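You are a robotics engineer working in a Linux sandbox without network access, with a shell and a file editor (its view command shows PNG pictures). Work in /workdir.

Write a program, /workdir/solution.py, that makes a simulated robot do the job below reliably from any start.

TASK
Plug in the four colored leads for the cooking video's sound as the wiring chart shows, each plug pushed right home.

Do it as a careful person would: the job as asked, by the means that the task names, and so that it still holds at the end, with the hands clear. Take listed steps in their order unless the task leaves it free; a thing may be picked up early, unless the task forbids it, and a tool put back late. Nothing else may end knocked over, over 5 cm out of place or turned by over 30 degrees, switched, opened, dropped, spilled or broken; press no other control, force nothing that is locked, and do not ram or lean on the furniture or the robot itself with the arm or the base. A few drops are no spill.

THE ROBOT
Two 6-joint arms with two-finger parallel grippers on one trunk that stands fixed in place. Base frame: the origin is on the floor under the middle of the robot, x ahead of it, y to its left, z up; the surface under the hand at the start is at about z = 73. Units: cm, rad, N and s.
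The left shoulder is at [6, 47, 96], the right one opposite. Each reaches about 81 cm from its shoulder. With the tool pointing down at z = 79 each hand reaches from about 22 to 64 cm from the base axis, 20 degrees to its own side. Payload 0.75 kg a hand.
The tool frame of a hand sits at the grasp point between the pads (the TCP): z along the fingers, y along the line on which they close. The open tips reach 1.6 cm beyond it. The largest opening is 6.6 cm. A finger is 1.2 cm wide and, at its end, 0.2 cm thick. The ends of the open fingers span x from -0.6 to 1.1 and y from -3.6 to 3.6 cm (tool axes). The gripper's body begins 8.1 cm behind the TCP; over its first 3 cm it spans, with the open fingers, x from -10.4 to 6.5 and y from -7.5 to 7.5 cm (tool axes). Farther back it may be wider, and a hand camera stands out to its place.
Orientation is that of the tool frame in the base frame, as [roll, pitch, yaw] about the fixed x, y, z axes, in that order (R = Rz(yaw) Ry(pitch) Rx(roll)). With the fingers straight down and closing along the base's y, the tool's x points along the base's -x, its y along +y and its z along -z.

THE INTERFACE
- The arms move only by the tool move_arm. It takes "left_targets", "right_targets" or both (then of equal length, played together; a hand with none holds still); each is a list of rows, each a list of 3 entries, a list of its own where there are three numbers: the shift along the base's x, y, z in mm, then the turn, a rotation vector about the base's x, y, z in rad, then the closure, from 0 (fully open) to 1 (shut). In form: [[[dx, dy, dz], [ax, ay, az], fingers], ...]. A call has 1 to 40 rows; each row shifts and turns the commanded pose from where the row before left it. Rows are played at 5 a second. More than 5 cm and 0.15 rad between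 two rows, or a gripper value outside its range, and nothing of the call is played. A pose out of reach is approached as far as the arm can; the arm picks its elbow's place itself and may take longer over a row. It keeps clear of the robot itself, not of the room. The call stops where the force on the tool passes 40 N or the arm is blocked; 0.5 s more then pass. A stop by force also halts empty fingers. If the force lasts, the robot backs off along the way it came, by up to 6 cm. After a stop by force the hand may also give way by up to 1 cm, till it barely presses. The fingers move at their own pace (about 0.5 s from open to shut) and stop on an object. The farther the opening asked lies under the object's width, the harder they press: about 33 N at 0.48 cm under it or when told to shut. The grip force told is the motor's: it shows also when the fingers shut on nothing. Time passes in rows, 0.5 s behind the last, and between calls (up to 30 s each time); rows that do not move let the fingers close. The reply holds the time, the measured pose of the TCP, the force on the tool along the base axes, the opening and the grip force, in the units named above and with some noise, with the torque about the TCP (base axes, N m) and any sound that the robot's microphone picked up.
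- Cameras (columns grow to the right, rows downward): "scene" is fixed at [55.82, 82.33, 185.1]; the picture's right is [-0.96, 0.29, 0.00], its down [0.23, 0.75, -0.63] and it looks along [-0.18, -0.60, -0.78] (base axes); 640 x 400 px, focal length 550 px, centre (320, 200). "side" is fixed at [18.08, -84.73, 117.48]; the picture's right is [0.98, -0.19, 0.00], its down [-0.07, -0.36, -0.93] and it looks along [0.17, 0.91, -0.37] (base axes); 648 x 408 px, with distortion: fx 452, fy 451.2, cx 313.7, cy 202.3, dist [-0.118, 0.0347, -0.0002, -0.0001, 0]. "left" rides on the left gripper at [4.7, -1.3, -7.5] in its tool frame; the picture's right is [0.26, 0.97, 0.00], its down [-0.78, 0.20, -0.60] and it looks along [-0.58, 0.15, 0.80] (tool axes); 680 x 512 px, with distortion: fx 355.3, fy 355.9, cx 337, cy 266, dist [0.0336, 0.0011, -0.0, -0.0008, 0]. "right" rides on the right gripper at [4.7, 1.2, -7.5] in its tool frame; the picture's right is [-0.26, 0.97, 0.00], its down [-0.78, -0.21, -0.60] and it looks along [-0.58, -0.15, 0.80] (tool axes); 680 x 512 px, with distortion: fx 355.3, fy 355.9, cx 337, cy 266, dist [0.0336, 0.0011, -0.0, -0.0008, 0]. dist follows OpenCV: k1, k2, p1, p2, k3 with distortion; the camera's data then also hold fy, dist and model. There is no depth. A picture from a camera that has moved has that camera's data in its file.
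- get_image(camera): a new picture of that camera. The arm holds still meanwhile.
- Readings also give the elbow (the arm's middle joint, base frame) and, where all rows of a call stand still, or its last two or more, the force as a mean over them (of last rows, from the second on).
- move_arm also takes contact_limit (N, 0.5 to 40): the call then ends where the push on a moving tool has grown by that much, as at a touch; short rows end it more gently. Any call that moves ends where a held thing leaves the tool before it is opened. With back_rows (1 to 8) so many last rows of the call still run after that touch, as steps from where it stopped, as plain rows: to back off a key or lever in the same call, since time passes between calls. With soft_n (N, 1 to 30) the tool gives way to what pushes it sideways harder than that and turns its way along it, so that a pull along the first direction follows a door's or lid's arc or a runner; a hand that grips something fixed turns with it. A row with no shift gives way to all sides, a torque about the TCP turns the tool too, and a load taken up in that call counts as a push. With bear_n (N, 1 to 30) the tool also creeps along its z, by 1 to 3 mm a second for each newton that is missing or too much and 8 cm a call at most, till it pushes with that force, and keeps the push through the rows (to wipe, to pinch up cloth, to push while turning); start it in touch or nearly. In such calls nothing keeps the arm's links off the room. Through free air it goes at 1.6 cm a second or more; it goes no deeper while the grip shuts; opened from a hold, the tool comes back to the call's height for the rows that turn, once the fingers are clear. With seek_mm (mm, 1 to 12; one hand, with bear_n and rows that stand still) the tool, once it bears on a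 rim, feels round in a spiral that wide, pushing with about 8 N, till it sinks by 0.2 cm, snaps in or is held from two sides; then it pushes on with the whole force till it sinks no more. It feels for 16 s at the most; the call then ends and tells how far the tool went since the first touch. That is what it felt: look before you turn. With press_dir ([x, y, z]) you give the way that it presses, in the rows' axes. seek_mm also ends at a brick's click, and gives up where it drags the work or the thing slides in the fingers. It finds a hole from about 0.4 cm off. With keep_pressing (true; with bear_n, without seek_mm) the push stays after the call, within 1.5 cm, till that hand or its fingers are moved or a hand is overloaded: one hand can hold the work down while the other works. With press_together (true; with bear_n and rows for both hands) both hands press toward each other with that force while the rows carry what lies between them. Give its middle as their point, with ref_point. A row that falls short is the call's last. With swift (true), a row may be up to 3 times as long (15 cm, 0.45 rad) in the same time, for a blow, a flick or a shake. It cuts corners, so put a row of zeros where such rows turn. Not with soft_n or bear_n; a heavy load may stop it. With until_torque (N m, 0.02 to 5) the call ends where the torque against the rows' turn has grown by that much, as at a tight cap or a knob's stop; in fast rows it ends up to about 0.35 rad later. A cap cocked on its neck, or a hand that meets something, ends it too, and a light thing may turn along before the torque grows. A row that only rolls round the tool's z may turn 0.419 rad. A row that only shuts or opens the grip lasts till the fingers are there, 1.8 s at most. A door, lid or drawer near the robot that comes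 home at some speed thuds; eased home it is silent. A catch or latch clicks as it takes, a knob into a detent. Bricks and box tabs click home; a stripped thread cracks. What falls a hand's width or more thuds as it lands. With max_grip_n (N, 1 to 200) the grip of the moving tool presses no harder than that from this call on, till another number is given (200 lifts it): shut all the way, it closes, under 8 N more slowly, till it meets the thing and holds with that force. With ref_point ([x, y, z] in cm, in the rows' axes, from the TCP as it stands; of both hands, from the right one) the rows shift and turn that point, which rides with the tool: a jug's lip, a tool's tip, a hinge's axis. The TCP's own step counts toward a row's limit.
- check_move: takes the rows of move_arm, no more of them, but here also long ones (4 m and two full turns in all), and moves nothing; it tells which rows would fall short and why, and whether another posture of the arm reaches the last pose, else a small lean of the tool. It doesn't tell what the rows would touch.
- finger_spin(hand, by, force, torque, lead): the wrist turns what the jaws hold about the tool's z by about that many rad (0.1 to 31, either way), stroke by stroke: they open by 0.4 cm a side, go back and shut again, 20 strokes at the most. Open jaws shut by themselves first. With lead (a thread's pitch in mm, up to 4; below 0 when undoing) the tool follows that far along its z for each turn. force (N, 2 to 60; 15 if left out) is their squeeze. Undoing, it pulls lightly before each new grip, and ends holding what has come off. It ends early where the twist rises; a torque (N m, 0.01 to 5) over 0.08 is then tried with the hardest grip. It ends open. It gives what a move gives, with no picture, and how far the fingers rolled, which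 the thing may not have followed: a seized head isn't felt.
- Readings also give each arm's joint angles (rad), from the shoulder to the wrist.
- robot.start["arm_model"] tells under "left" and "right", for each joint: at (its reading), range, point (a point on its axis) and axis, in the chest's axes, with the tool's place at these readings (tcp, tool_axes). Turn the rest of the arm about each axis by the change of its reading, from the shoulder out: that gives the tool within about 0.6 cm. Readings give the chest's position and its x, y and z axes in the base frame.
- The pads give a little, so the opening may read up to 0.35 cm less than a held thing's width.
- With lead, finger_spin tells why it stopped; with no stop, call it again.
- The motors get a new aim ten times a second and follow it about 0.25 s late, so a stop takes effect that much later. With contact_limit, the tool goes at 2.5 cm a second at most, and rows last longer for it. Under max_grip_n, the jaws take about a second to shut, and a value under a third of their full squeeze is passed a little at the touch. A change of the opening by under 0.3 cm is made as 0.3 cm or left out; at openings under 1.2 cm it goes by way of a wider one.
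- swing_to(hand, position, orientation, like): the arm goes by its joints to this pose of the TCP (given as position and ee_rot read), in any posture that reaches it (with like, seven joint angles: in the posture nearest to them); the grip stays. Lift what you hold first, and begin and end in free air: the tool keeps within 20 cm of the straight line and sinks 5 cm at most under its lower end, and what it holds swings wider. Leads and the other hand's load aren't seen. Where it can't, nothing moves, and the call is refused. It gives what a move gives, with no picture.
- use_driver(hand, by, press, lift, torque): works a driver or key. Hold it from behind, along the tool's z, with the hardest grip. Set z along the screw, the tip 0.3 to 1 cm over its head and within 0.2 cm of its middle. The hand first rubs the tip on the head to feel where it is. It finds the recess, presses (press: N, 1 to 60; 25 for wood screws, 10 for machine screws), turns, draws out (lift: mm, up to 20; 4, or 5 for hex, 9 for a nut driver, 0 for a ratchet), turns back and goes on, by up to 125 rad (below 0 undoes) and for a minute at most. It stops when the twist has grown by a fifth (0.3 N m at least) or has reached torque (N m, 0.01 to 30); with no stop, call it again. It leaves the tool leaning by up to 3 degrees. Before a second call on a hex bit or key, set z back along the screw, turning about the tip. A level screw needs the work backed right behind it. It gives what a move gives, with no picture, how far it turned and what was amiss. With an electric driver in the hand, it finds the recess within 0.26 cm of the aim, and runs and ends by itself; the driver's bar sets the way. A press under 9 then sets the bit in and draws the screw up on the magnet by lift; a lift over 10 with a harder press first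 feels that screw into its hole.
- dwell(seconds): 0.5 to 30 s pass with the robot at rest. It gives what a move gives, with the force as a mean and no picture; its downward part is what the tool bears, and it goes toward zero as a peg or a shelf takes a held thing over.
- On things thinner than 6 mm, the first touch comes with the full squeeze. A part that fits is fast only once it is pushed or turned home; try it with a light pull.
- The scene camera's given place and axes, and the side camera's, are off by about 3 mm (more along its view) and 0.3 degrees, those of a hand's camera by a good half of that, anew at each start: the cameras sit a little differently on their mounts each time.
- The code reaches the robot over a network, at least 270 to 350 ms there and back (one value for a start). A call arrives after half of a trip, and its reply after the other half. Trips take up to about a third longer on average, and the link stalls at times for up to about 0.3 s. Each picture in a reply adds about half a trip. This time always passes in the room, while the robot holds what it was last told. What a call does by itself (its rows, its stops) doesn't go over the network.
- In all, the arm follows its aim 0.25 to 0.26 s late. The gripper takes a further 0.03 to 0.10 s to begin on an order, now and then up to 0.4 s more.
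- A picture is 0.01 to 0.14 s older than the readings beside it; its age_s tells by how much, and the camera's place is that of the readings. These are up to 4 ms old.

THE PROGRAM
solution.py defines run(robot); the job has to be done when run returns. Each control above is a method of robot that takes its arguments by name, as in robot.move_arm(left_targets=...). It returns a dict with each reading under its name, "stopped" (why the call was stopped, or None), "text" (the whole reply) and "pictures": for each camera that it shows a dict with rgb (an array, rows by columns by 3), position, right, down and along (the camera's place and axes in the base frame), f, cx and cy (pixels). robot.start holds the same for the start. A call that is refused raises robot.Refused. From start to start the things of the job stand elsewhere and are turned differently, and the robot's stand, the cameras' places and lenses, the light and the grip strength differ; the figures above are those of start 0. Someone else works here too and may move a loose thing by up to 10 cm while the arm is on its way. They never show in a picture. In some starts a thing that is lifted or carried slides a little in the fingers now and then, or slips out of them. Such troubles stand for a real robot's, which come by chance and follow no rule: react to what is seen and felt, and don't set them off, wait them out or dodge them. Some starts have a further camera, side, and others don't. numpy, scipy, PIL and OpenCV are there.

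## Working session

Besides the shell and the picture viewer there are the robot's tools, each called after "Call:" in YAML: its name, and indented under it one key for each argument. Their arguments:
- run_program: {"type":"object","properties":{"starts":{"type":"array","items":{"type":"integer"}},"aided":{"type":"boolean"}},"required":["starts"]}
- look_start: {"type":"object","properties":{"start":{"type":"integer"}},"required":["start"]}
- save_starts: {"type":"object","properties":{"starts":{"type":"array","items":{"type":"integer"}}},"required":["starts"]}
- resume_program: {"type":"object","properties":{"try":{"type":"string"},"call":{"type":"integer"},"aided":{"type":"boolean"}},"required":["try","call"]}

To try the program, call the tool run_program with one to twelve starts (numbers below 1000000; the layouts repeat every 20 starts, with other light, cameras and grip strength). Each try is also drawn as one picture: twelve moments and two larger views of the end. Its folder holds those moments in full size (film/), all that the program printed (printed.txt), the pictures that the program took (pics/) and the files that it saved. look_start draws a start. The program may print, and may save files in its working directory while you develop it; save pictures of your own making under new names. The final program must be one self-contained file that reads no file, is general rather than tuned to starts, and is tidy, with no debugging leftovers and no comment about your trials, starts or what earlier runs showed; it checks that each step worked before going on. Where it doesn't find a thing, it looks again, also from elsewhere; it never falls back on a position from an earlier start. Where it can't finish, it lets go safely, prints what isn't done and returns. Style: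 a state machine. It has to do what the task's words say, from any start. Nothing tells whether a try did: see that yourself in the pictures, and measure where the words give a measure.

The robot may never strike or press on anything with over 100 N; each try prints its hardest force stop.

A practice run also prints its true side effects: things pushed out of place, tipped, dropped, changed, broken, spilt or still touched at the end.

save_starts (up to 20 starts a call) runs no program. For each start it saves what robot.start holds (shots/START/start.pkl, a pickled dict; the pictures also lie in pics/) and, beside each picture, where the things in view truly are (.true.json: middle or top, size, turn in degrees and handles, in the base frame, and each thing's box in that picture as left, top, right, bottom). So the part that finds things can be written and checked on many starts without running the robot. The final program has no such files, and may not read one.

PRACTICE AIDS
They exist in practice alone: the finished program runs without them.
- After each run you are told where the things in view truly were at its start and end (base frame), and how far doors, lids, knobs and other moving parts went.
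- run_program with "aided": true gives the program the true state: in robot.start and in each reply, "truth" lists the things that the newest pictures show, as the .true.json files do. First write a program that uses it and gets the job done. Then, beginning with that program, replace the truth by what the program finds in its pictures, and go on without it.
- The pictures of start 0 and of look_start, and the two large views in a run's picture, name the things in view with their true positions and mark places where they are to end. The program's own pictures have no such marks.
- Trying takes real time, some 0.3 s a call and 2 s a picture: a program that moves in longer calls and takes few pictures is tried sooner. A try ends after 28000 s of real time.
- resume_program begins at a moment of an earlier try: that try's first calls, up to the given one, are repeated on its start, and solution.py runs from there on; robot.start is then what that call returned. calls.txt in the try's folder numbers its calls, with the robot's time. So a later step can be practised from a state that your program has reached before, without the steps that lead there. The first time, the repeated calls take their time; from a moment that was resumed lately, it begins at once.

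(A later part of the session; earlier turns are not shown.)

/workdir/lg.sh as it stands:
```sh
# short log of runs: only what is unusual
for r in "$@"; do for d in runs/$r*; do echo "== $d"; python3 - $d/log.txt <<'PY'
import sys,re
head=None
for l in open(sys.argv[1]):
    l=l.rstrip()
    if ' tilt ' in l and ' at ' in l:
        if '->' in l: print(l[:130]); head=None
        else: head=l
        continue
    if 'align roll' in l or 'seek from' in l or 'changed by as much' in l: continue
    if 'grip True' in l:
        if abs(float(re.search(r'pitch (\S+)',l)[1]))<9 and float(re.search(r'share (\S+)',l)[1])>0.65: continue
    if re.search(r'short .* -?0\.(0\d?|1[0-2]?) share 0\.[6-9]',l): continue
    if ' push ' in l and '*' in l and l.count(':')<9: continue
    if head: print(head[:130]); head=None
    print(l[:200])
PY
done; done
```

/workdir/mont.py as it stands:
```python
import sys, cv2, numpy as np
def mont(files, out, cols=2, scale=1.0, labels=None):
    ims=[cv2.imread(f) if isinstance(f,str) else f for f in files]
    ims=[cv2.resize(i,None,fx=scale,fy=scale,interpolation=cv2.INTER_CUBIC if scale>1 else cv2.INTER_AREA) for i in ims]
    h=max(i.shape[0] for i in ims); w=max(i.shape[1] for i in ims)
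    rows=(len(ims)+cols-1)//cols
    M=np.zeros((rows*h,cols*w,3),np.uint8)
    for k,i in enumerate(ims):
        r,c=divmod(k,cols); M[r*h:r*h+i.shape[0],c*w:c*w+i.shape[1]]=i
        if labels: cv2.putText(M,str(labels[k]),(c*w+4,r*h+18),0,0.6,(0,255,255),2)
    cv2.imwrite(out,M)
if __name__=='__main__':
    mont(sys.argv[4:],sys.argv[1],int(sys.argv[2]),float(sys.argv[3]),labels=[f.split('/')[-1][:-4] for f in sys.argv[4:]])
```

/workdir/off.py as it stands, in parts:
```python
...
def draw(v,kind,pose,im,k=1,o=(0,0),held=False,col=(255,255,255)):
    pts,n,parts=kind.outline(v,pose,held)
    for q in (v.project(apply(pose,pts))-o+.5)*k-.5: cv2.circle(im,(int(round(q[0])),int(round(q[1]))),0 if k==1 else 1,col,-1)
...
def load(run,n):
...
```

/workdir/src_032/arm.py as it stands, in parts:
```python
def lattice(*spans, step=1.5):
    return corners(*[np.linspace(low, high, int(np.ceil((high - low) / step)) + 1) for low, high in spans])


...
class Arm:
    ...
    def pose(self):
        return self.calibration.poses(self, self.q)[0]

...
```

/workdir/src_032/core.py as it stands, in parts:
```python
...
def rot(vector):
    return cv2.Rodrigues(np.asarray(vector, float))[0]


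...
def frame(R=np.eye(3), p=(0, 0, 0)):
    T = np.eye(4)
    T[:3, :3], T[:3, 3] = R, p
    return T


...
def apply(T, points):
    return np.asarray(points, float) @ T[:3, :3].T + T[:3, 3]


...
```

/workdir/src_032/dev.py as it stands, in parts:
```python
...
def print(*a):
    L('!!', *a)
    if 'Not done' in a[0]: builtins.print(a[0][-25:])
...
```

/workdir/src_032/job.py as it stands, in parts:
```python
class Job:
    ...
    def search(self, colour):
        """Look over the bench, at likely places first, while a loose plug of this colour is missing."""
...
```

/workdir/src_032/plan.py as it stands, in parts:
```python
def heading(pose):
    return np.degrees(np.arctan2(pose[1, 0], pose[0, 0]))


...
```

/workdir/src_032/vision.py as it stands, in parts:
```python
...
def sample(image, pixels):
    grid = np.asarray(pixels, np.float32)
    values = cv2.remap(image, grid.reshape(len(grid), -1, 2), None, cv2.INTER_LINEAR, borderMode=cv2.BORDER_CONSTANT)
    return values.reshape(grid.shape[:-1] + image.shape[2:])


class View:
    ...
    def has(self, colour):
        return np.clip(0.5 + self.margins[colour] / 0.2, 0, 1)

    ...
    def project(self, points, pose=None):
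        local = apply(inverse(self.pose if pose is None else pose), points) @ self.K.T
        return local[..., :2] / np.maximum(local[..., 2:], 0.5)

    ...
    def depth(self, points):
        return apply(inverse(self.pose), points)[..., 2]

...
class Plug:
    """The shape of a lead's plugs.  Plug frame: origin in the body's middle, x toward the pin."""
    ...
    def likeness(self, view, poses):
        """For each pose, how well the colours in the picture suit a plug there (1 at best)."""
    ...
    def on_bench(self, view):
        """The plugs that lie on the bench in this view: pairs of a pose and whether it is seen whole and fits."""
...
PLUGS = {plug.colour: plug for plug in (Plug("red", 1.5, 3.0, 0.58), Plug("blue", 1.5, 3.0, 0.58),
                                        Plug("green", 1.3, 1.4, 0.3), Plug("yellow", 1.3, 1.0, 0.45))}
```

```bash
cd /workdir && cat runs/034_start30/printed.txt; sh lg.sh 034_start30 | cut -c1-230 | head -90
```

```text
== runs/034_start30
[17 c59 t111] mixer MIC 1 left tilt 35 at [-10.4  18.7   0.8] 8
[21 c90 t175]    push 12:0.95(9,4,0) 15:0.92(17,-2,0) 18:0.65(20,-4,2) 18:0.61(20,-2,1) 21:0.38(23,-4,2) 24:0.15(27,-5,2) 27:0.16(1,-3,-1)S 25:-0.06(28,-8,2)* 28:-0.03(1,-2,-1)*S to [ 3.04 -0.03 -0.03
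[22 c94 t181] red microphone OUT left tilt 35 at [-11.5  26.7   0.7] 8
[23 c96 t186] !! red microphone OUT: the plug does not lie as it did
[29 c129 t258] mixer MIC 2 left tilt 29 at [-12.8  -8.5   0.8] 17
[30 c131 t264] !! mixer MIC 2: the plug does not lie as it did
[47 c226 t456] mixer POWER right tilt 8 at [-15.4 -40.6   0.6] 14
[52 c254 t515]    short mixer POWER 0.13 share 0.92
[52 c254 t515] battery 12 V right tilt 8 at [-13.2 -48.2   0.7] 16
[53 c256 t520] !! battery 12 V: the plug does not lie as it did
[54 c261 t527] battery 12 V right tilt 29 at [-12.9 -47.3   0.7] -70
[55 c263 t532] !! battery 12 V: the plug does not lie as it did
[56 c268 t540] battery 12 V right tilt 29 at [-12.9 -47.3   0.7] 110
[56 c268 t540] !! battery 12 V: there is no free way to the goal
[56 c273 t549]    UNWIND [ 0.62  0.32  2.01 -0.54  1.06  2.21] [ 0.47 -0.35  2.04 -0.    1.47  0.48] False
[56 c273 t549] battery 12 V right tilt 29 at [-12.9 -47.3   0.7] 110
[57 c275 t555]    way in [(1, 0), (0, -1.5)] True
[58 c284 t568]    grip False [ 0.11 -0.13  1.64] pitch 0.0 share 0.52 ring False gap 1.19 tip [-12.32  -5.36  -2.11]
[59 c288 t579]    grip False [ 0.05 -0.13  1.69] pitch -1.4 share 0.52 ring True gap 1.19 tip [-2.62  0.6  -0.94]
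[60 c290 t581]    grip False [ 0.05 -0.14  1.69] pitch -1.6 share 0.53 ring True gap 1.19 tip [-2.5   0.26 -1.29]
[61 c292 t583]    grip False [ 0.06 -0.12  1.69] pitch -1.5 share 0.53 ring True gap 1.19 tip [-2.52  1.11 -1.16]
[62 c294 t586]    grip False [ 0.03 -0.14  1.73] pitch -1.7 share 0.54 ring False gap 1.19 tip [-2.4  -0.34 -1.61]
[63 c312 t626]    grip False [ 0.03 -0.14  1.73] pitch -1.7 share 0.53 ring False gap 1.19 tip [ 0.15 -0.2  -0.88]
[63 c312 t626]    MISS from [-0.41 -0.05 -0.16] to [ 0.15 -0.2  -0.88]
[64 c316 t631]    grip False [ 0.1  -0.13  1.54] pitch -8.6 share 0.53 ring True gap 1.19 tip [-2.71  0.77 -0.18]
[65 c319 t635]    grip False [ 0.07 -0.11  1.54] pitch -8.6 share 0.54 ring True gap 1.19 tip [-2.32  0.28 -1.  ]
[66 c321 t637]    grip False [ 0.07 -0.11  1.54] pitch -8.6 share 0.53 ring True gap 1.19 tip [-2.59  0.99 -1.25]
[67 c323 t640]    grip False [ 0.07 -0.11  1.54] pitch -8.6 share 0.52 ring False gap 1.19 tip [-2.49 -0.24 -1.68]
[68 c331 t666]    grip False [ 0.07 -0.11  1.54] pitch -8.6 share 0.54 ring False gap 1.19 tip [ 0.14 -0.29 -0.39]
[68 c331 t666]    MISS from [-0.35  0.03 -0.05] to [ 0.14 -0.29 -0.39]
[69 c334 t670]    grip False [ 0.18 -0.12  1.55] pitch -12.6 share 0.54 ring True gap 1.19 tip [-2.63  0.85 -0.55]
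[70 c337 t674]    grip False [ 0.19 -0.12  1.58] pitch -13.7 share 0.57 ring True gap 1.19 tip [-2.36  0.31 -1.09]
[71 c339 t676]    grip False [ 0.19 -0.12  1.58] pitch -13.7 share 0.57 ring True gap 1.19 tip [-2.58  0.98 -1.32]
[72 c341 t678]    grip False [ 0.19 -0.12  1.58] pitch -13.7 share 0.54 ring False gap 1.19 tip [-2.36 -0.31 -1.61]
[73 c349 t705]    grip False [ 0.19 -0.12  1.58] pitch -13.7 share 0.58 ring False gap 1.19 tip [ 0.1  -0.4  -0.52]
[73 c349 t705]    MISS from [-0.32 -0.08 -0.03] to [ 0.1  -0.4  -0.52]
[74 c352 t709]    grip False [ 0.29 -0.09  1.37] pitch -25.0 share 0.56 ring True gap 1.19 tip [-2.67  0.93 -0.1 ]
[75 c355 t713]    grip False [ 0.29 -0.09  1.37] pitch -25.0 share 0.53 ring True gap 1.19 tip [-2.43  0.35 -1.11]
[76 c357 t716]    grip False [ 0.29 -0.09  1.37] pitch -25.0 share 0.54 ring True gap 1.19 tip [-2.59  1.11 -1.23]
[77 c360 t719]    grip False [ 0.29 -0.09  1.37] pitch -25.0 share 0.52 ring True gap 1.19 tip [-2.48 -0.08 -1.55]
[78 c368 t746]    grip False [ 0.29 -0.09  1.37] pitch -25.0 share 0.52 ring False gap 1.19 tip [ 0.1  -0.31 -0.69]
[78 c368 t746]    MISS from [-0.33 -0.   -0.06] to [ 0.1  -0.31 -0.69]
[78 c369 t749] !! battery 12 V: the plug does not go into the socket
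[79 c376 t759] battery 12 V right tilt 0 at [ -8.7 -43.3   0.8] 165 ('->', array([ -9.  , -43.27]), np.float64(-25.0), '')
[80 c378 t769]    way in [(0, 0), (0, 1.5)] True
[81 c386 t781]    grip True [ 0.3  -0.11  0.6 ] pitch -22.0 share 0.96 ring False gap 1.19 tip [-6.34 -0.1  -0.84]
[81 c386 t781] !! battery 12 V: there is no free way to the goal
[83 c394 t799] battery 12 V right tilt 35 at [ -4.4 -44.3   0.7] -20
[84 c396 t803]    way in [(1, 0), (0, 0)] False
[85 c405 t815]    grip False [-0.04 -0.11  1.33] pitch 0.0 share 0.51 ring False gap 1.19 tip [-2.05 -0.86 -1.09]
[86 c407 t819]    grip False [ 0.03 -0.13  1.85] pitch 9.0 share 0.53 ring True gap 1.19 tip [-2.38  0.52 -1.76]
[87 c409 t821]    grip False [ 0.09 -0.28  2.84] pitch 32.4 share 0.60 ring True gap 1.19 tip [-2.02 -0.5  -2.97]
[88 c411 t824]    grip False [ 0.09 -0.28  2.84] pitch 32.4 share 0.43 ring False gap 1.19 tip [-2.39  1.09 -1.06]
[89 c413 t827]    grip False [ 0.09 -0.28  2.84] pitch 32.4 share 0.40 ring False gap 1.19 tip [-2.57 -0.2  -1.75]
[90 c431 t867]    grip False [ 0.09 -0.28  2.84] pitch 32.4 share 0.42 ring False gap 1.19 tip [0.89 0.29 0.13]
[90 c431 t867] !! battery 12 V: the plug is not seen between the fingers
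[91 c436 t875]    short battery 12 V None share 0.08
[92 c438 t878]    short battery 12 V None share 0.03
[93 c440 t881]    short battery 12 V None share 0.02
[93 c440 t881] !! battery 12 V: the plug is not seen in the socket
[94 c443 t887] battery 12 V right tilt -10 at [ -5.  -43.3   0.6] 152 ('->', array([ -9.  , -43.27]), np.float64(-25.0), '')
[96 c453 t907]    grip True [-0.21 -0.07  0.69] pitch -12.6 share 0.99 ring True gap 1.19 tip [-7.3   1.57 -1.09]
[96 c453 t907] !! battery 12 V: there is no free way to the goal
[96 c454 t910]    stop stopped in row 3 (right hand): the held thing left the tool; the commanded pose is now the measured
[112 c491 t980] !! battery 12 V: the plug lies out of reach
[114 c497 t992] battery 12 V right tilt 22 at [-25.8 -45.1   0.6] 98
[115 c499 t999]    way in [(0, 0), (0, 1.5)] True
[126 c540 t1092]    short mixer POWER 0.21 share 0.89
[126 c540 t1092] !! regrip mixer POWER
[127 c562 t1149]    push 8:0.20(15,6,-2) 11:0.17(12,-1,-4) 14:0.16(18,0,-1) 17:0.07(24,2,-1) 20:0.05(28,2,-1) 23:0.04(29,4,-3) 26:0.10(3,2,0)S 24:0.05(35,8,1) 27:0.09(2,1,-1)S 25:0.03(30,4,0) 28:0.08(
[128 c566 t1155] !! regrip mixer POWER
[129 c588 t1209]    push 8:0.06(4,-3,-3) 11:0.06(14,2,0) 14:0.06(10,-4,-2) 17:0.05(19,2,0) 20:0.04(18,0,-2) 23:0.03(27,2,-2) 26:0.01(22,-2,-3) 29:-0.05(29,3,-1) 32:-0.13(0,1,0)S 30:-0.13(1,0,-1)S 28:-
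[139 c612 t1258]    short battery 12 V 0.15 share 0.72
[139 c613 t1262] end dict_values([1, 0, 0, 1, 0, 0, 2, 2])
```

View /workdir/runs/034_start30/film.png

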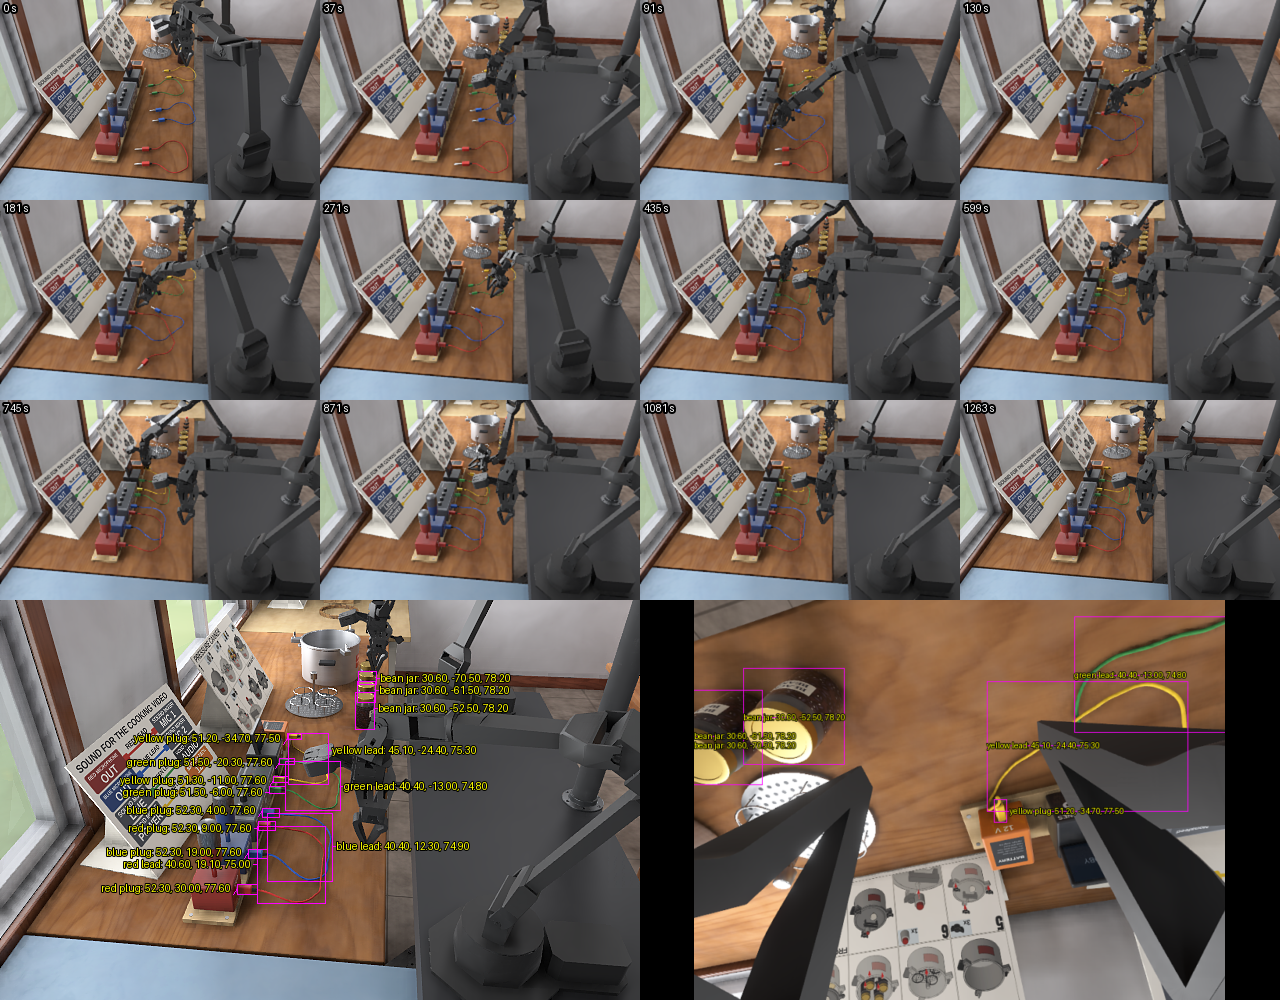

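```bash
cd /workdir && cat dm.py off.py && sed -n '/c491 t980/,/c540 t1092/p' runs/034_start30/log.txt | cut -c1-200 && python3 dm.py 3 0.62 034_start30:53,54,55,57,58,114,115,116,139
```

```text
"""python3 dm.py COLS SCALE RUN:n,n,n RUN:n,...  -> v/a.png"""
import sys,cv2,glob
from mont import mont
ims=[];lab=[]
for a in sys.argv[3:]:
    r,ns=a.split(':'); run=glob.glob('runs/'+r+'*')[0]
    fs=[f for f in sorted(glob.glob(run+'/pics/*.png'),key=lambda f:int(f.split('/')[-1].split('_')[0])) if not f.split('/')[-1].startswith('000')]
    for n in ns.split(','):
        ims.append(cv2.rotate(cv2.imread(fs[int(n)-1]),cv2.ROTATE_180)); lab.append(r[9:]+':'+n)
mont(ims,'v/a.png',int(sys.argv[1]),float(sys.argv[2]),lab)
import sys,pickle,json,glob,cv2,time,numpy as np
np.set_printoptions(precision=2,suppress=True,linewidth=200)
exec(''.join(open(f'src/{n}.py').read() for n in ('core','vision','calib','arm','plan')))
from mont import mont
def prep(p,pose,mount,gap=6.6):
    v=View(p,mount,gap); v.pose=pose
    return v
def mount_of(st,h):
    r,pi,y=st[h+'_ee_rot']; T=frame(rot([0,0,y])@rot([0,pi,0])@rot([r,0,0]),st[h+'_position'])
    return inverse(T)@camera_pose(st['pictures'][h])
def draw(v,kind,pose,im,k=1,o=(0,0),held=False,col=(255,255,255)):
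    pts,n,parts=kind.outline(v,pose,held)
    for q in (v.project(apply(pose,pts))-o+.5)*k-.5: cv2.circle(im,(int(round(q[0])),int(round(q[1]))),0 if k==1 else 1,col,-1)
ST0=pickle.load(open('shots/0/start.pkl','rb'))
def load(run,n):
    run=glob.glob('runs/'+run+'*')[0]
    fs=[f for f in sorted(glob.glob(run+'/pics/*.png'),key=lambda f:int(f.split('/')[-1].split('_')[0])) if not f.split('/')[-1].startswith('000')]
    h,pose,tool,gap=pickle.load(open(run+'/views.pkl','rb'))[n-1][:4]
    js=fs[n-1][:-4]+'.json'
    import os
    p=json.load(open(js if os.path.exists(js) else run+f'/pics/000_{h}.json')); p['rgb']=cv2.imread(fs[n-1])[...,::-1].copy()
    v=prep(p,pose,mount_of(ST0,h),gap); v.tool=tool; v.hand=h
    return v
[112 c491 t980] !! battery 12 V: the plug lies out of reach
[114 c497 t992] battery 12 V right tilt 22 at [-25.8 -45.1   0.6] 98 
[115 c499 t999]    way in [(0, 0), (0, 1.5)] True
[116 c507 t1010]    grip True [ 0.33 -0.11  1.32] pitch -0.9 share 0.76 ring False gap 1.19 tip [-25.77  -1.4   -1.93]
[116 c508 t1018]   align roll -12
[117 c511 t1020]    grip True [ 0.37 -0.1   1.25] pitch -0.8 share 0.81 ring True gap 1.19 tip [-2.74  0.73 -0.9 ]
[117 c517 t1046]    seek from [-0.28 -0.02 -0.04] to [ 1.03  0.01 -0.06] calls 1
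[118 c518 t1046]    grip True [ 0.38 -0.08  1.21] pitch -0.9 share 0.73 ring False gap 1.19 tip [ 1.    0.01 -0.03]
[118 c520 t1052]    push 8:0.00(13,1,-2)* to [ 1.    0.02 -0.  ]
[119 c524 t1057]    short battery 12 V 0.12 share 0.73
[120 c527 t1065]    short red microphone OUT -0.0 share 0.81
[121 c529 t1069]    short mixer MIC 1 0.03 share 0.88
[122 c531 t1072]    short blue microphone OUT 0.03 share 0.90
[123 c533 t1076]    short mixer MIC 2 -0.06 share 0.89
[124 c536 t1085]    short mixer LINE -0.01 share 0.86
[125 c538 t1089]    short monitor AUDIO 0.02 share 0.82
[126 c540 t1092]    short mixer POWER 0.21 share 0.89
```

View /workdir/v/a.png

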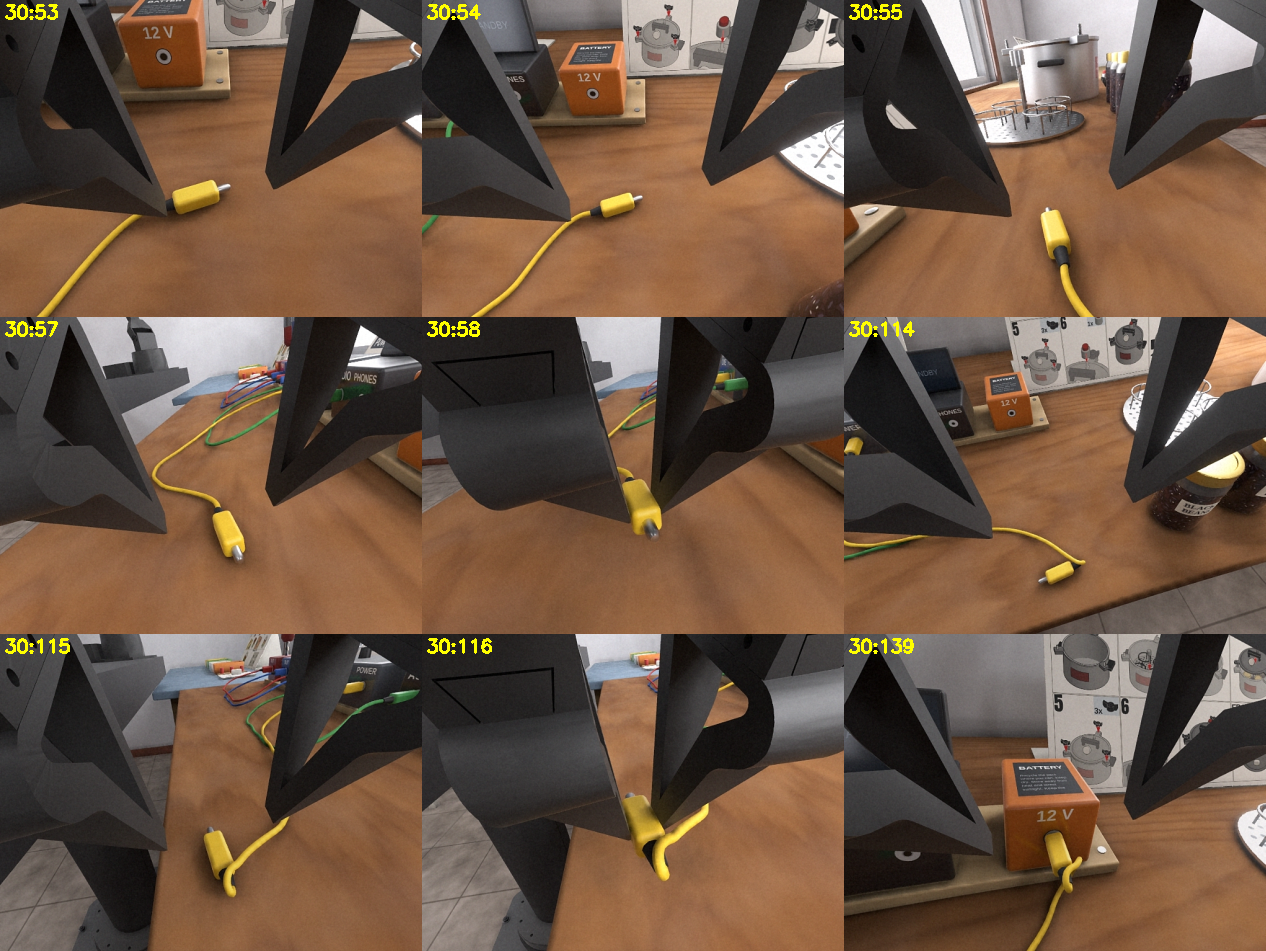

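```bash
cd /workdir && cat > t16.py <<'E'
from off import *
import sys
pl=PLUGS['yellow']
ims=[]
for n in (55,57,79,80,83,84,94,95):
    v=load('034_start30',n)
    calls=[]
    old=Plug.refine
    def ref(self,view,pose,exp,spread,*a):
        r=old(self,view,pose,exp,spread,*a); calls.append((round(heading(pose)),round(float(self.likeness(view,pose[None])[0]),2),spread is self.ASKEW,round(heading(r[0])),round(float(r[1]),2),round(float(self.likeness(view,r[0][None])[0]),2))); return r
    Plug.refine=ref
    f=pl.on_bench(v); Plug.refine=old
    print(n,[(p[:3,3].round(1),round(heading(p)),bool(s)) for p,s in f]); print('   ',calls)
    if f:
        c=v.project(f[0][0][:3,3]).astype(int); o=np.clip(c-70,0,[540,372]); im=cv2.resize(v.rgb[o[1]:o[1]+140,o[0]:o[0]+140,::-1],None,fx=2,fy=2); 
        blk=cv2.resize((v.has('black')[o[1]:o[1]+140,o[0]:o[0]+140]*255).astype(np.uint8),None,fx=2,fy=2)
        draw(v,pl,f[0][0],im,2,o); ims+= [cv2.rotate(im,cv2.ROTATE_180),cv2.rotate(cv2.cvtColor(blk,cv2.COLOR_GRAY2BGR),cv2.ROTATE_180)]
mont(ims,'v/a.png',4,1.0,['']*len(ims))
E
python3 t16.py; cat t9.py
```

```text
55 [(array([-12.9, -47.3,   0.7]), 110, True)]
    [(-60, 0.73, False, -63, 0.55, 0.69), (-60, 0.7, True, -63, 0.45, 0.66), (120, 0.58, False, 110, 0.85, 0.4)]
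57 [(array([-12.8, -47.1,   0.7]), 110, False), (array([-1.6,  8. ,  1. ]), 57, False), (array([-15.6, -14.7,   0.6]), 72, False)]
    [(-60, 0.66, False, -61, 0.43, 0.59), (-60, 0.59, True, -61, 0.4, 0.49), (120, 0.56, False, 110, 0.62, 0.46), (120, 0.53, True, 107, 0.52, 0.58), (60, 0.65, False, 52, 0.53, 0.5), (60, 0.39, True, 57, 0.75, 0.3), (72, 0.53, False, 64, 0.37, 0.16), (72, 0.34, True, 72, 0.44, 0.2), (-84, 0.51, False, -92, 0.48, 0.37), (-84, 0.32, True, -88, 0.61, 0.28)]
79 [(array([ -8.7, -43.3,   0.8]), 165, True)]
    [(-48, 0.6, False, -41, 0.4, 0.54), (-48, 0.47, True, -40, 0.49, 0.57), (168, 0.55, False, 165, 0.8, 0.3)]
80 [(array([ -9. , -43.1,   0.9]), 163, True)]
    [(168, 0.64, False, 164, 0.6, 0.46), (168, 0.64, True, 163, 0.99, 0.81)]
83 [(array([ -4.4, -44.3,   0.7]), -20, True)]
    [(-168, 0.62, False, -176, 0.44, 0.45), (-168, 0.56, True, 178, 0.6, 0.35), (-24, 0.54, False, -20, 0.75, 0.31)]
84 [(array([ -3. , -44.7,   0.6]), -156, False), (array([ -4.7, -43.8,   1.4]), -18, False)]
    [(-156, 0.77, False, -152, 0.37, 0.64), (-156, 0.53, True, -157, 0.29, 0.48), (24, 0.6, False, 30, 0.24, 0.55), (24, 0.4, True, 25, 0.23, 0.43), (-12, 0.53, False, -16, 0.39, 0.32), (-12, 0.49, True, -18, 0.66, 0.57)]
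94 [(array([ -5. , -43.3,   0.6]), 152, True)]
    [(156, 0.58, False, 152, 0.86, 0.41)]
95 [(array([ -5.2, -43.2,   0.9]), 153, True)]
    [(156, 0.7, False, 153, 0.92, 0.65)]
import sys
from off import *
if sys.argv[1]=='old': exec(open('src_020/vision.py').read().replace('np.maximum(local[..., 2:], 0.5)','np.maximum(local[..., 2:], 0.5)')); import off; off.View=View
E=[];false=[];uns=0;t0=time.time()
for r in sys.argv[2:]:
    for run in sorted(glob.glob('runs/'+r+'*')):
        s=int(run.split('start')[1])%20; t=json.load(open(f'shots/{s}/pics/000_scene.true.json'))['things']
        for c in ('left','right','side'):
            try: t+=json.load(open(f'shots/{s}/pics/000_{c}.true.json'))['things']
            except: pass
        k=[x for x in t if x['name']=='first mixer knob'][0]['centre']; o=np.array([k[0]-4.25,k[1]+1.2])
        for n in range(1,13):
            v=load(run[5:],n)
            if not pickle.load(open(run+'/views.pkl','rb'))[n-1][5]: continue
            for c,P in PLUGS.items():
                T=[]
                for x in t:
                    if x['name']==c+' plug':
                        h=np.radians(x['yaw']+90); T.append((np.array(x['centre'][:2])-o-(P.pin-1)/2*np.array([np.cos(h),np.sin(h)]),x['yaw']+90))
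                for p,sure in P.on_bench(v):
                    d,h=min(((np.linalg.norm(p[:2,3]-a),(heading(p)-b+180)%360-180) for a,b in T),default=(9,0))
                    if sure and d<1.5 and abs(h)<20: E.append((d,abs(h)))
                    elif sure or d>3: false.append((run[9:],n,c,p[:2,3].round(),round(h),bool(sure)))
                    else: uns+=1
print(len(E),np.percentile(E,[50,90,100],axis=0).ravel(),'unsure',uns,'time',time.time()-t0); print(str(false)[:600])
```

View /workdir/v/a.png

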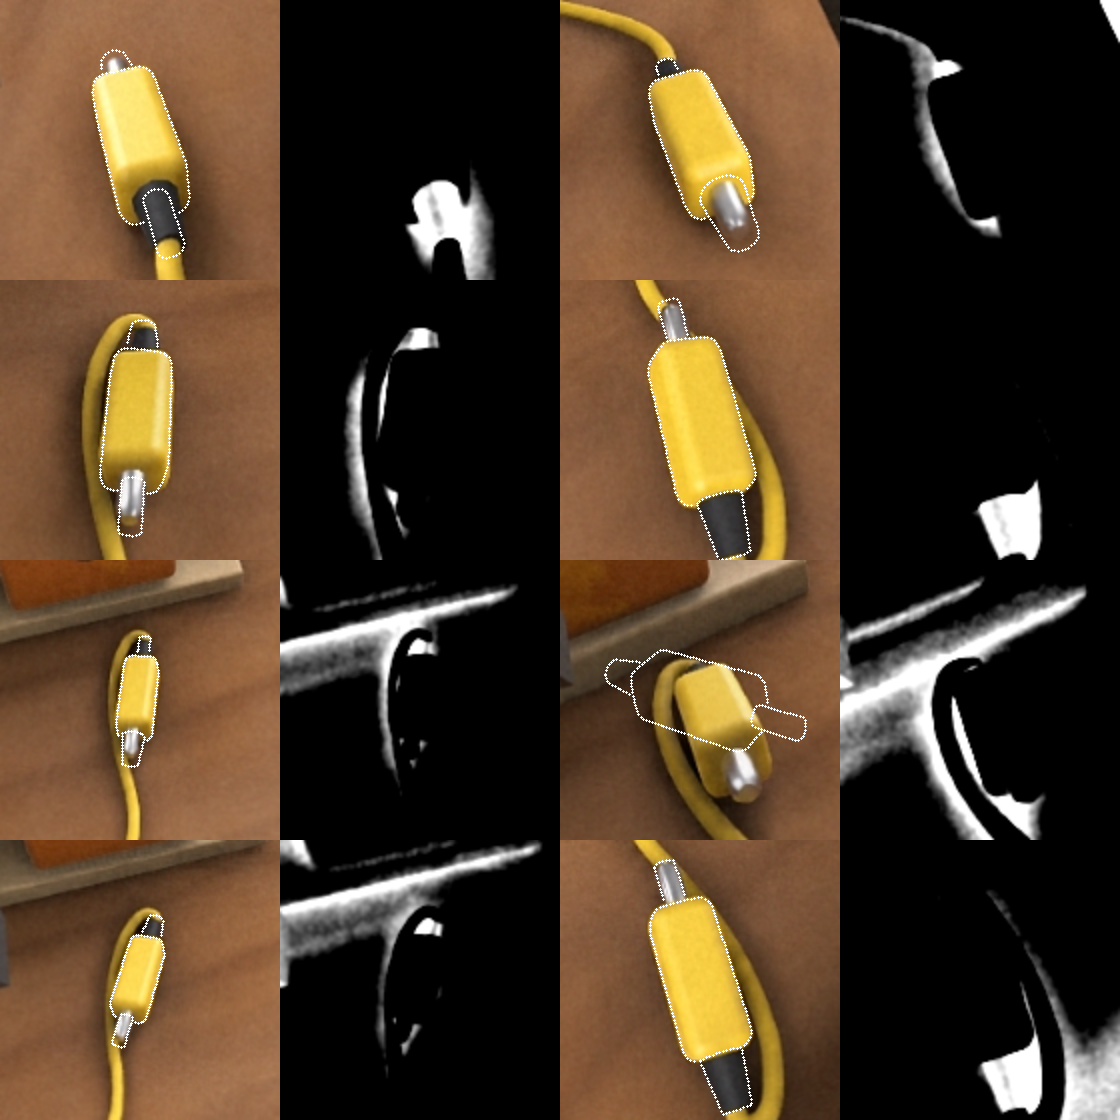

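```bash
cd /workdir && cat > t17.py <<'E'
from off import *
import sys
rows=[]
def dark(P,v,pose):
    return float(sample(v.has("black")*(1-v.has(P.colour))*v.free, v.project(apply(pose, lattice((-2.4,-1.7),(0,0),(0,0),step=0.1)))).mean())
for r in sys.argv[2:]:
  for run in sorted(glob.glob('runs/'+r+'*')):
    N=len(pickle.load(open(run+'/views.pkl','rb')))
    V=pickle.load(open(run+'/views.pkl','rb'))
    for n in range(1,N+1):
        if V[n-1][3]<2.5: continue
        v=load(run[5:],n)
        for c,P in PLUGS.items():
            for p,s in P.on_bench(v):
                rows.append((run[5:],n,c,p,bool(s),dark(P,v,p),dark(P,v,p@frame(rot([0,0,np.pi]))),float(v.depth(p[:3,3]))))
pickle.dump(rows,open(sys.argv[1],'wb'))
E
(OMP_NUM_THREADS=1 timeout 560 python3 t17.py d1.pkl 033 034_start22 034_start23 034_start25 & OMP_NUM_THREADS=1 timeout 560 python3 t17.py d2.pkl 034_start26 034_start28 034_start29 034_start3; wait); ls -la d1.pkl d2.pkl
grep -h " short " runs/033*/log.txt runs/034*/log.txt | python3 -c "
import sys,re,collections,numpy as np
d=collections.defaultdict(list)
for l in sys.stdin:
    m=re.search(r'short (.*) (\S+) share',l)
    if m[2]!='None': d[m[1]].append(float(m[2]))
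for k,v in d.items(): print(k,len(v),np.percentile(v,[0,10,50,90,100]).round(2))"
```

```text
-rw-r--r-- 1 agent agent 133504 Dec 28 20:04 d1.pkl
-rw-r--r-- 1 agent agent 126598 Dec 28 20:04 d2.pkl
red microphone OUT 37 [-0.13 -0.05  0.01  0.07  0.11]
battery 12 V 37 [-0.04 -0.    0.03  0.1   0.15]
monitor AUDIO 37 [-0.07 -0.04 -0.01  0.02  0.07]
mixer MIC 2 37 [-0.06 -0.04 -0.02  0.01  0.09]
blue microphone OUT 38 [-0.06 -0.04  0.    0.03  0.97]
mixer MIC 1 37 [-0.08 -0.05 -0.03  0.02  0.04]
mixer POWER 39 [-0.06 -0.03  0.    0.08  0.21]
mixer LINE 38 [-0.15 -0.05  0.    0.03  0.23]
```

```bash
cd /workdir && cat > t18.py <<'E'
from off import *
R=pickle.load(open('d1.pkl','rb'))+pickle.load(open('d2.pkl','rb'))
print(len(R), sum(r[4] for r in R))
for sure in (True,False):
    a=np.array([r[5]-r[6] for r in R if r[4]==sure]); print(sure,np.histogram(a,[-1,-.5,-.3,-.2,-.1,0,.1,.2,.3,.5,1.01])[0])
S=sorted([r for r in R if r[4] and r[5]-r[6]<0.12],key=lambda r:r[5]-r[6])+sorted([r for r in R if not r[4] and r[5]-r[6]<-0.15],key=lambda r:r[5]-r[6])
print(len(S))
ims=[];lab=[]
for run,n,c,p,s,a,b,d in S[:40]:
    v=load(run,n); h=int(v.f/d*3.6); cc=v.project(p[:3,3]).astype(int); pad=cv2.copyMakeBorder(v.rgb[...,::-1],200,200,200,200,0); o=cc-h
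    k=150/(2*h); im=cv2.resize(pad[o[1]+200:o[1]+200+2*h,o[0]+200:o[0]+200+2*h],(150,150))
    t=(v.project(apply(p,[[0,0,0],PLUGS[c].tip]))-o)*k; cv2.arrowedLine(im,tuple(t[0].astype(int).tolist()),tuple(t[1].astype(int).tolist()),(255,0,255),1)
    ims.append(cv2.rotate(im,cv2.ROTATE_180)); lab.append(f'{run[9:]}:{n}{"S" if s else ""} {a:.1f} {b:.1f}')
mont(ims,'v/a.png',8,1.0,lab)
E
python3 t18.py; grep -B3 -A3 "short blue microphone OUT 0.97\|short mixer LINE 0.23" runs/034*/log.txt runs/033*/log.txt | cut -c1-330
```

```text
1243 681
True [  6   1   0   0   1   6   1   0  22 644]
False [  5   5   1   1   9 123  16  16  43 343]
25
runs/034_start22/log.txt-[40 c186 t359]    grip True [ 0.04 -0.11  1.09] pitch -15.2 share 0.81 ring False gap 1.19 tip [ 1.13  0.   -0.09]
runs/034_start22/log.txt-[41 c202 t401]    grip True [ 0.15 -0.07  1.12] pitch -17.7 share 0.85 ring False gap 1.19 tip [ 1.3   0.02 -0.13]
runs/034_start22/log.txt-[41 c202 t401]    push 8:0.17(8,-3,-7) 11:0.18(27,12,0) 14:-0.05(17,-4,-2) 17:-0.04(-6,-5,-3)S 15:-0.04(-3,-2,-2)S 13:-0.04(34,11,0) 16:-0.03(-2,0,-1)S 14:-0.06(33,7,-1) 17:-0.03(-3,-3,-2)S 15:-0.03(-2,-3,-1)S 13:-0.04(29,5,0) 16:-0.03(-3,-3,-2)S 14:-0.06(25,1,-2) 17:-0.02(-1,0,-2)S to [ 1.3   0.02 -0.13
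runs/034_start22/log.txt:[42 c206 t407]    short mixer LINE 0.23 share 0.92
runs/034_start22/log.txt-[42 c206 t407] !! regrip mixer LINE
runs/034_start22/log.txt-[42 c218 t435]    push 8:0.23(9,1,-3) 11:0.22(11,0,-3) 14:0.21(18,4,-3) 17:0.18(24,6,-1)* 20:0.06(27,9,-2)* to [ 1.35  0.01 -0.07]
runs/034_start22/log.txt-[43 c222 t440]    short mixer LINE 0.03 share 0.90
--
runs/034_start25/log.txt-[50 c229 t410]    grip True [ 0.31 -0.16  1.33] pitch 2.5 share 0.92 ring False gap 1.38 tip [ 1.08  0.06 -0.06]
runs/034_start25/log.txt-[51 c245 t453]    grip True [ 0.39 -0.17  1.26] pitch 2.7 share 0.89 ring False gap 1.4 tip [ 1.98  0.01 -0.04]
runs/034_start25/log.txt-[51 c245 t453]    push 12:1.53(12,1,2) 12:1.51(15,-3,0) 15:1.46(16,1,3) 18:1.43(22,-3,1) 21:1.40(22,0,1) 24:1.20(26,-5,1) 27:1.04(30,-7,3) 30:1.08(0,0,-2)S 28:0.98(30,-8,3) 31:0.88(34,-10,2) 34:0.92(1,0,-1)S 32:0.92(1,-1,0)S 30:0.86(33,-9,1) 33:0.90(0,0,-2)S to [ 1.98  0.01 -0.04]
runs/034_start25/log.txt:[52 c249 t458]    short blue microphone OUT 0.97 share 0.90
runs/034_start25/log.txt-[52 c249 t458] !! regrip blue microphone OUT
runs/034_start25/log.txt-[52 c265 t497]    push 12:0.95(11,0,-1) 15:0.94(15,-2,0) 18:0.93(21,-3,-2) 21:0.88(22,-1,0) 24:0.84(25,-2,0) 27:0.46(22,-1,4) 27:0.16(24,-4,1) 27:-0.14(25,-3,3)* 27:-0.17(28,-4,-1)* to [ 3.12  0.06 -0.02]
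runs/034_start25/log.txt-[53 c269 t502]    short blue microphone OUT -0.0 share 0.90
```

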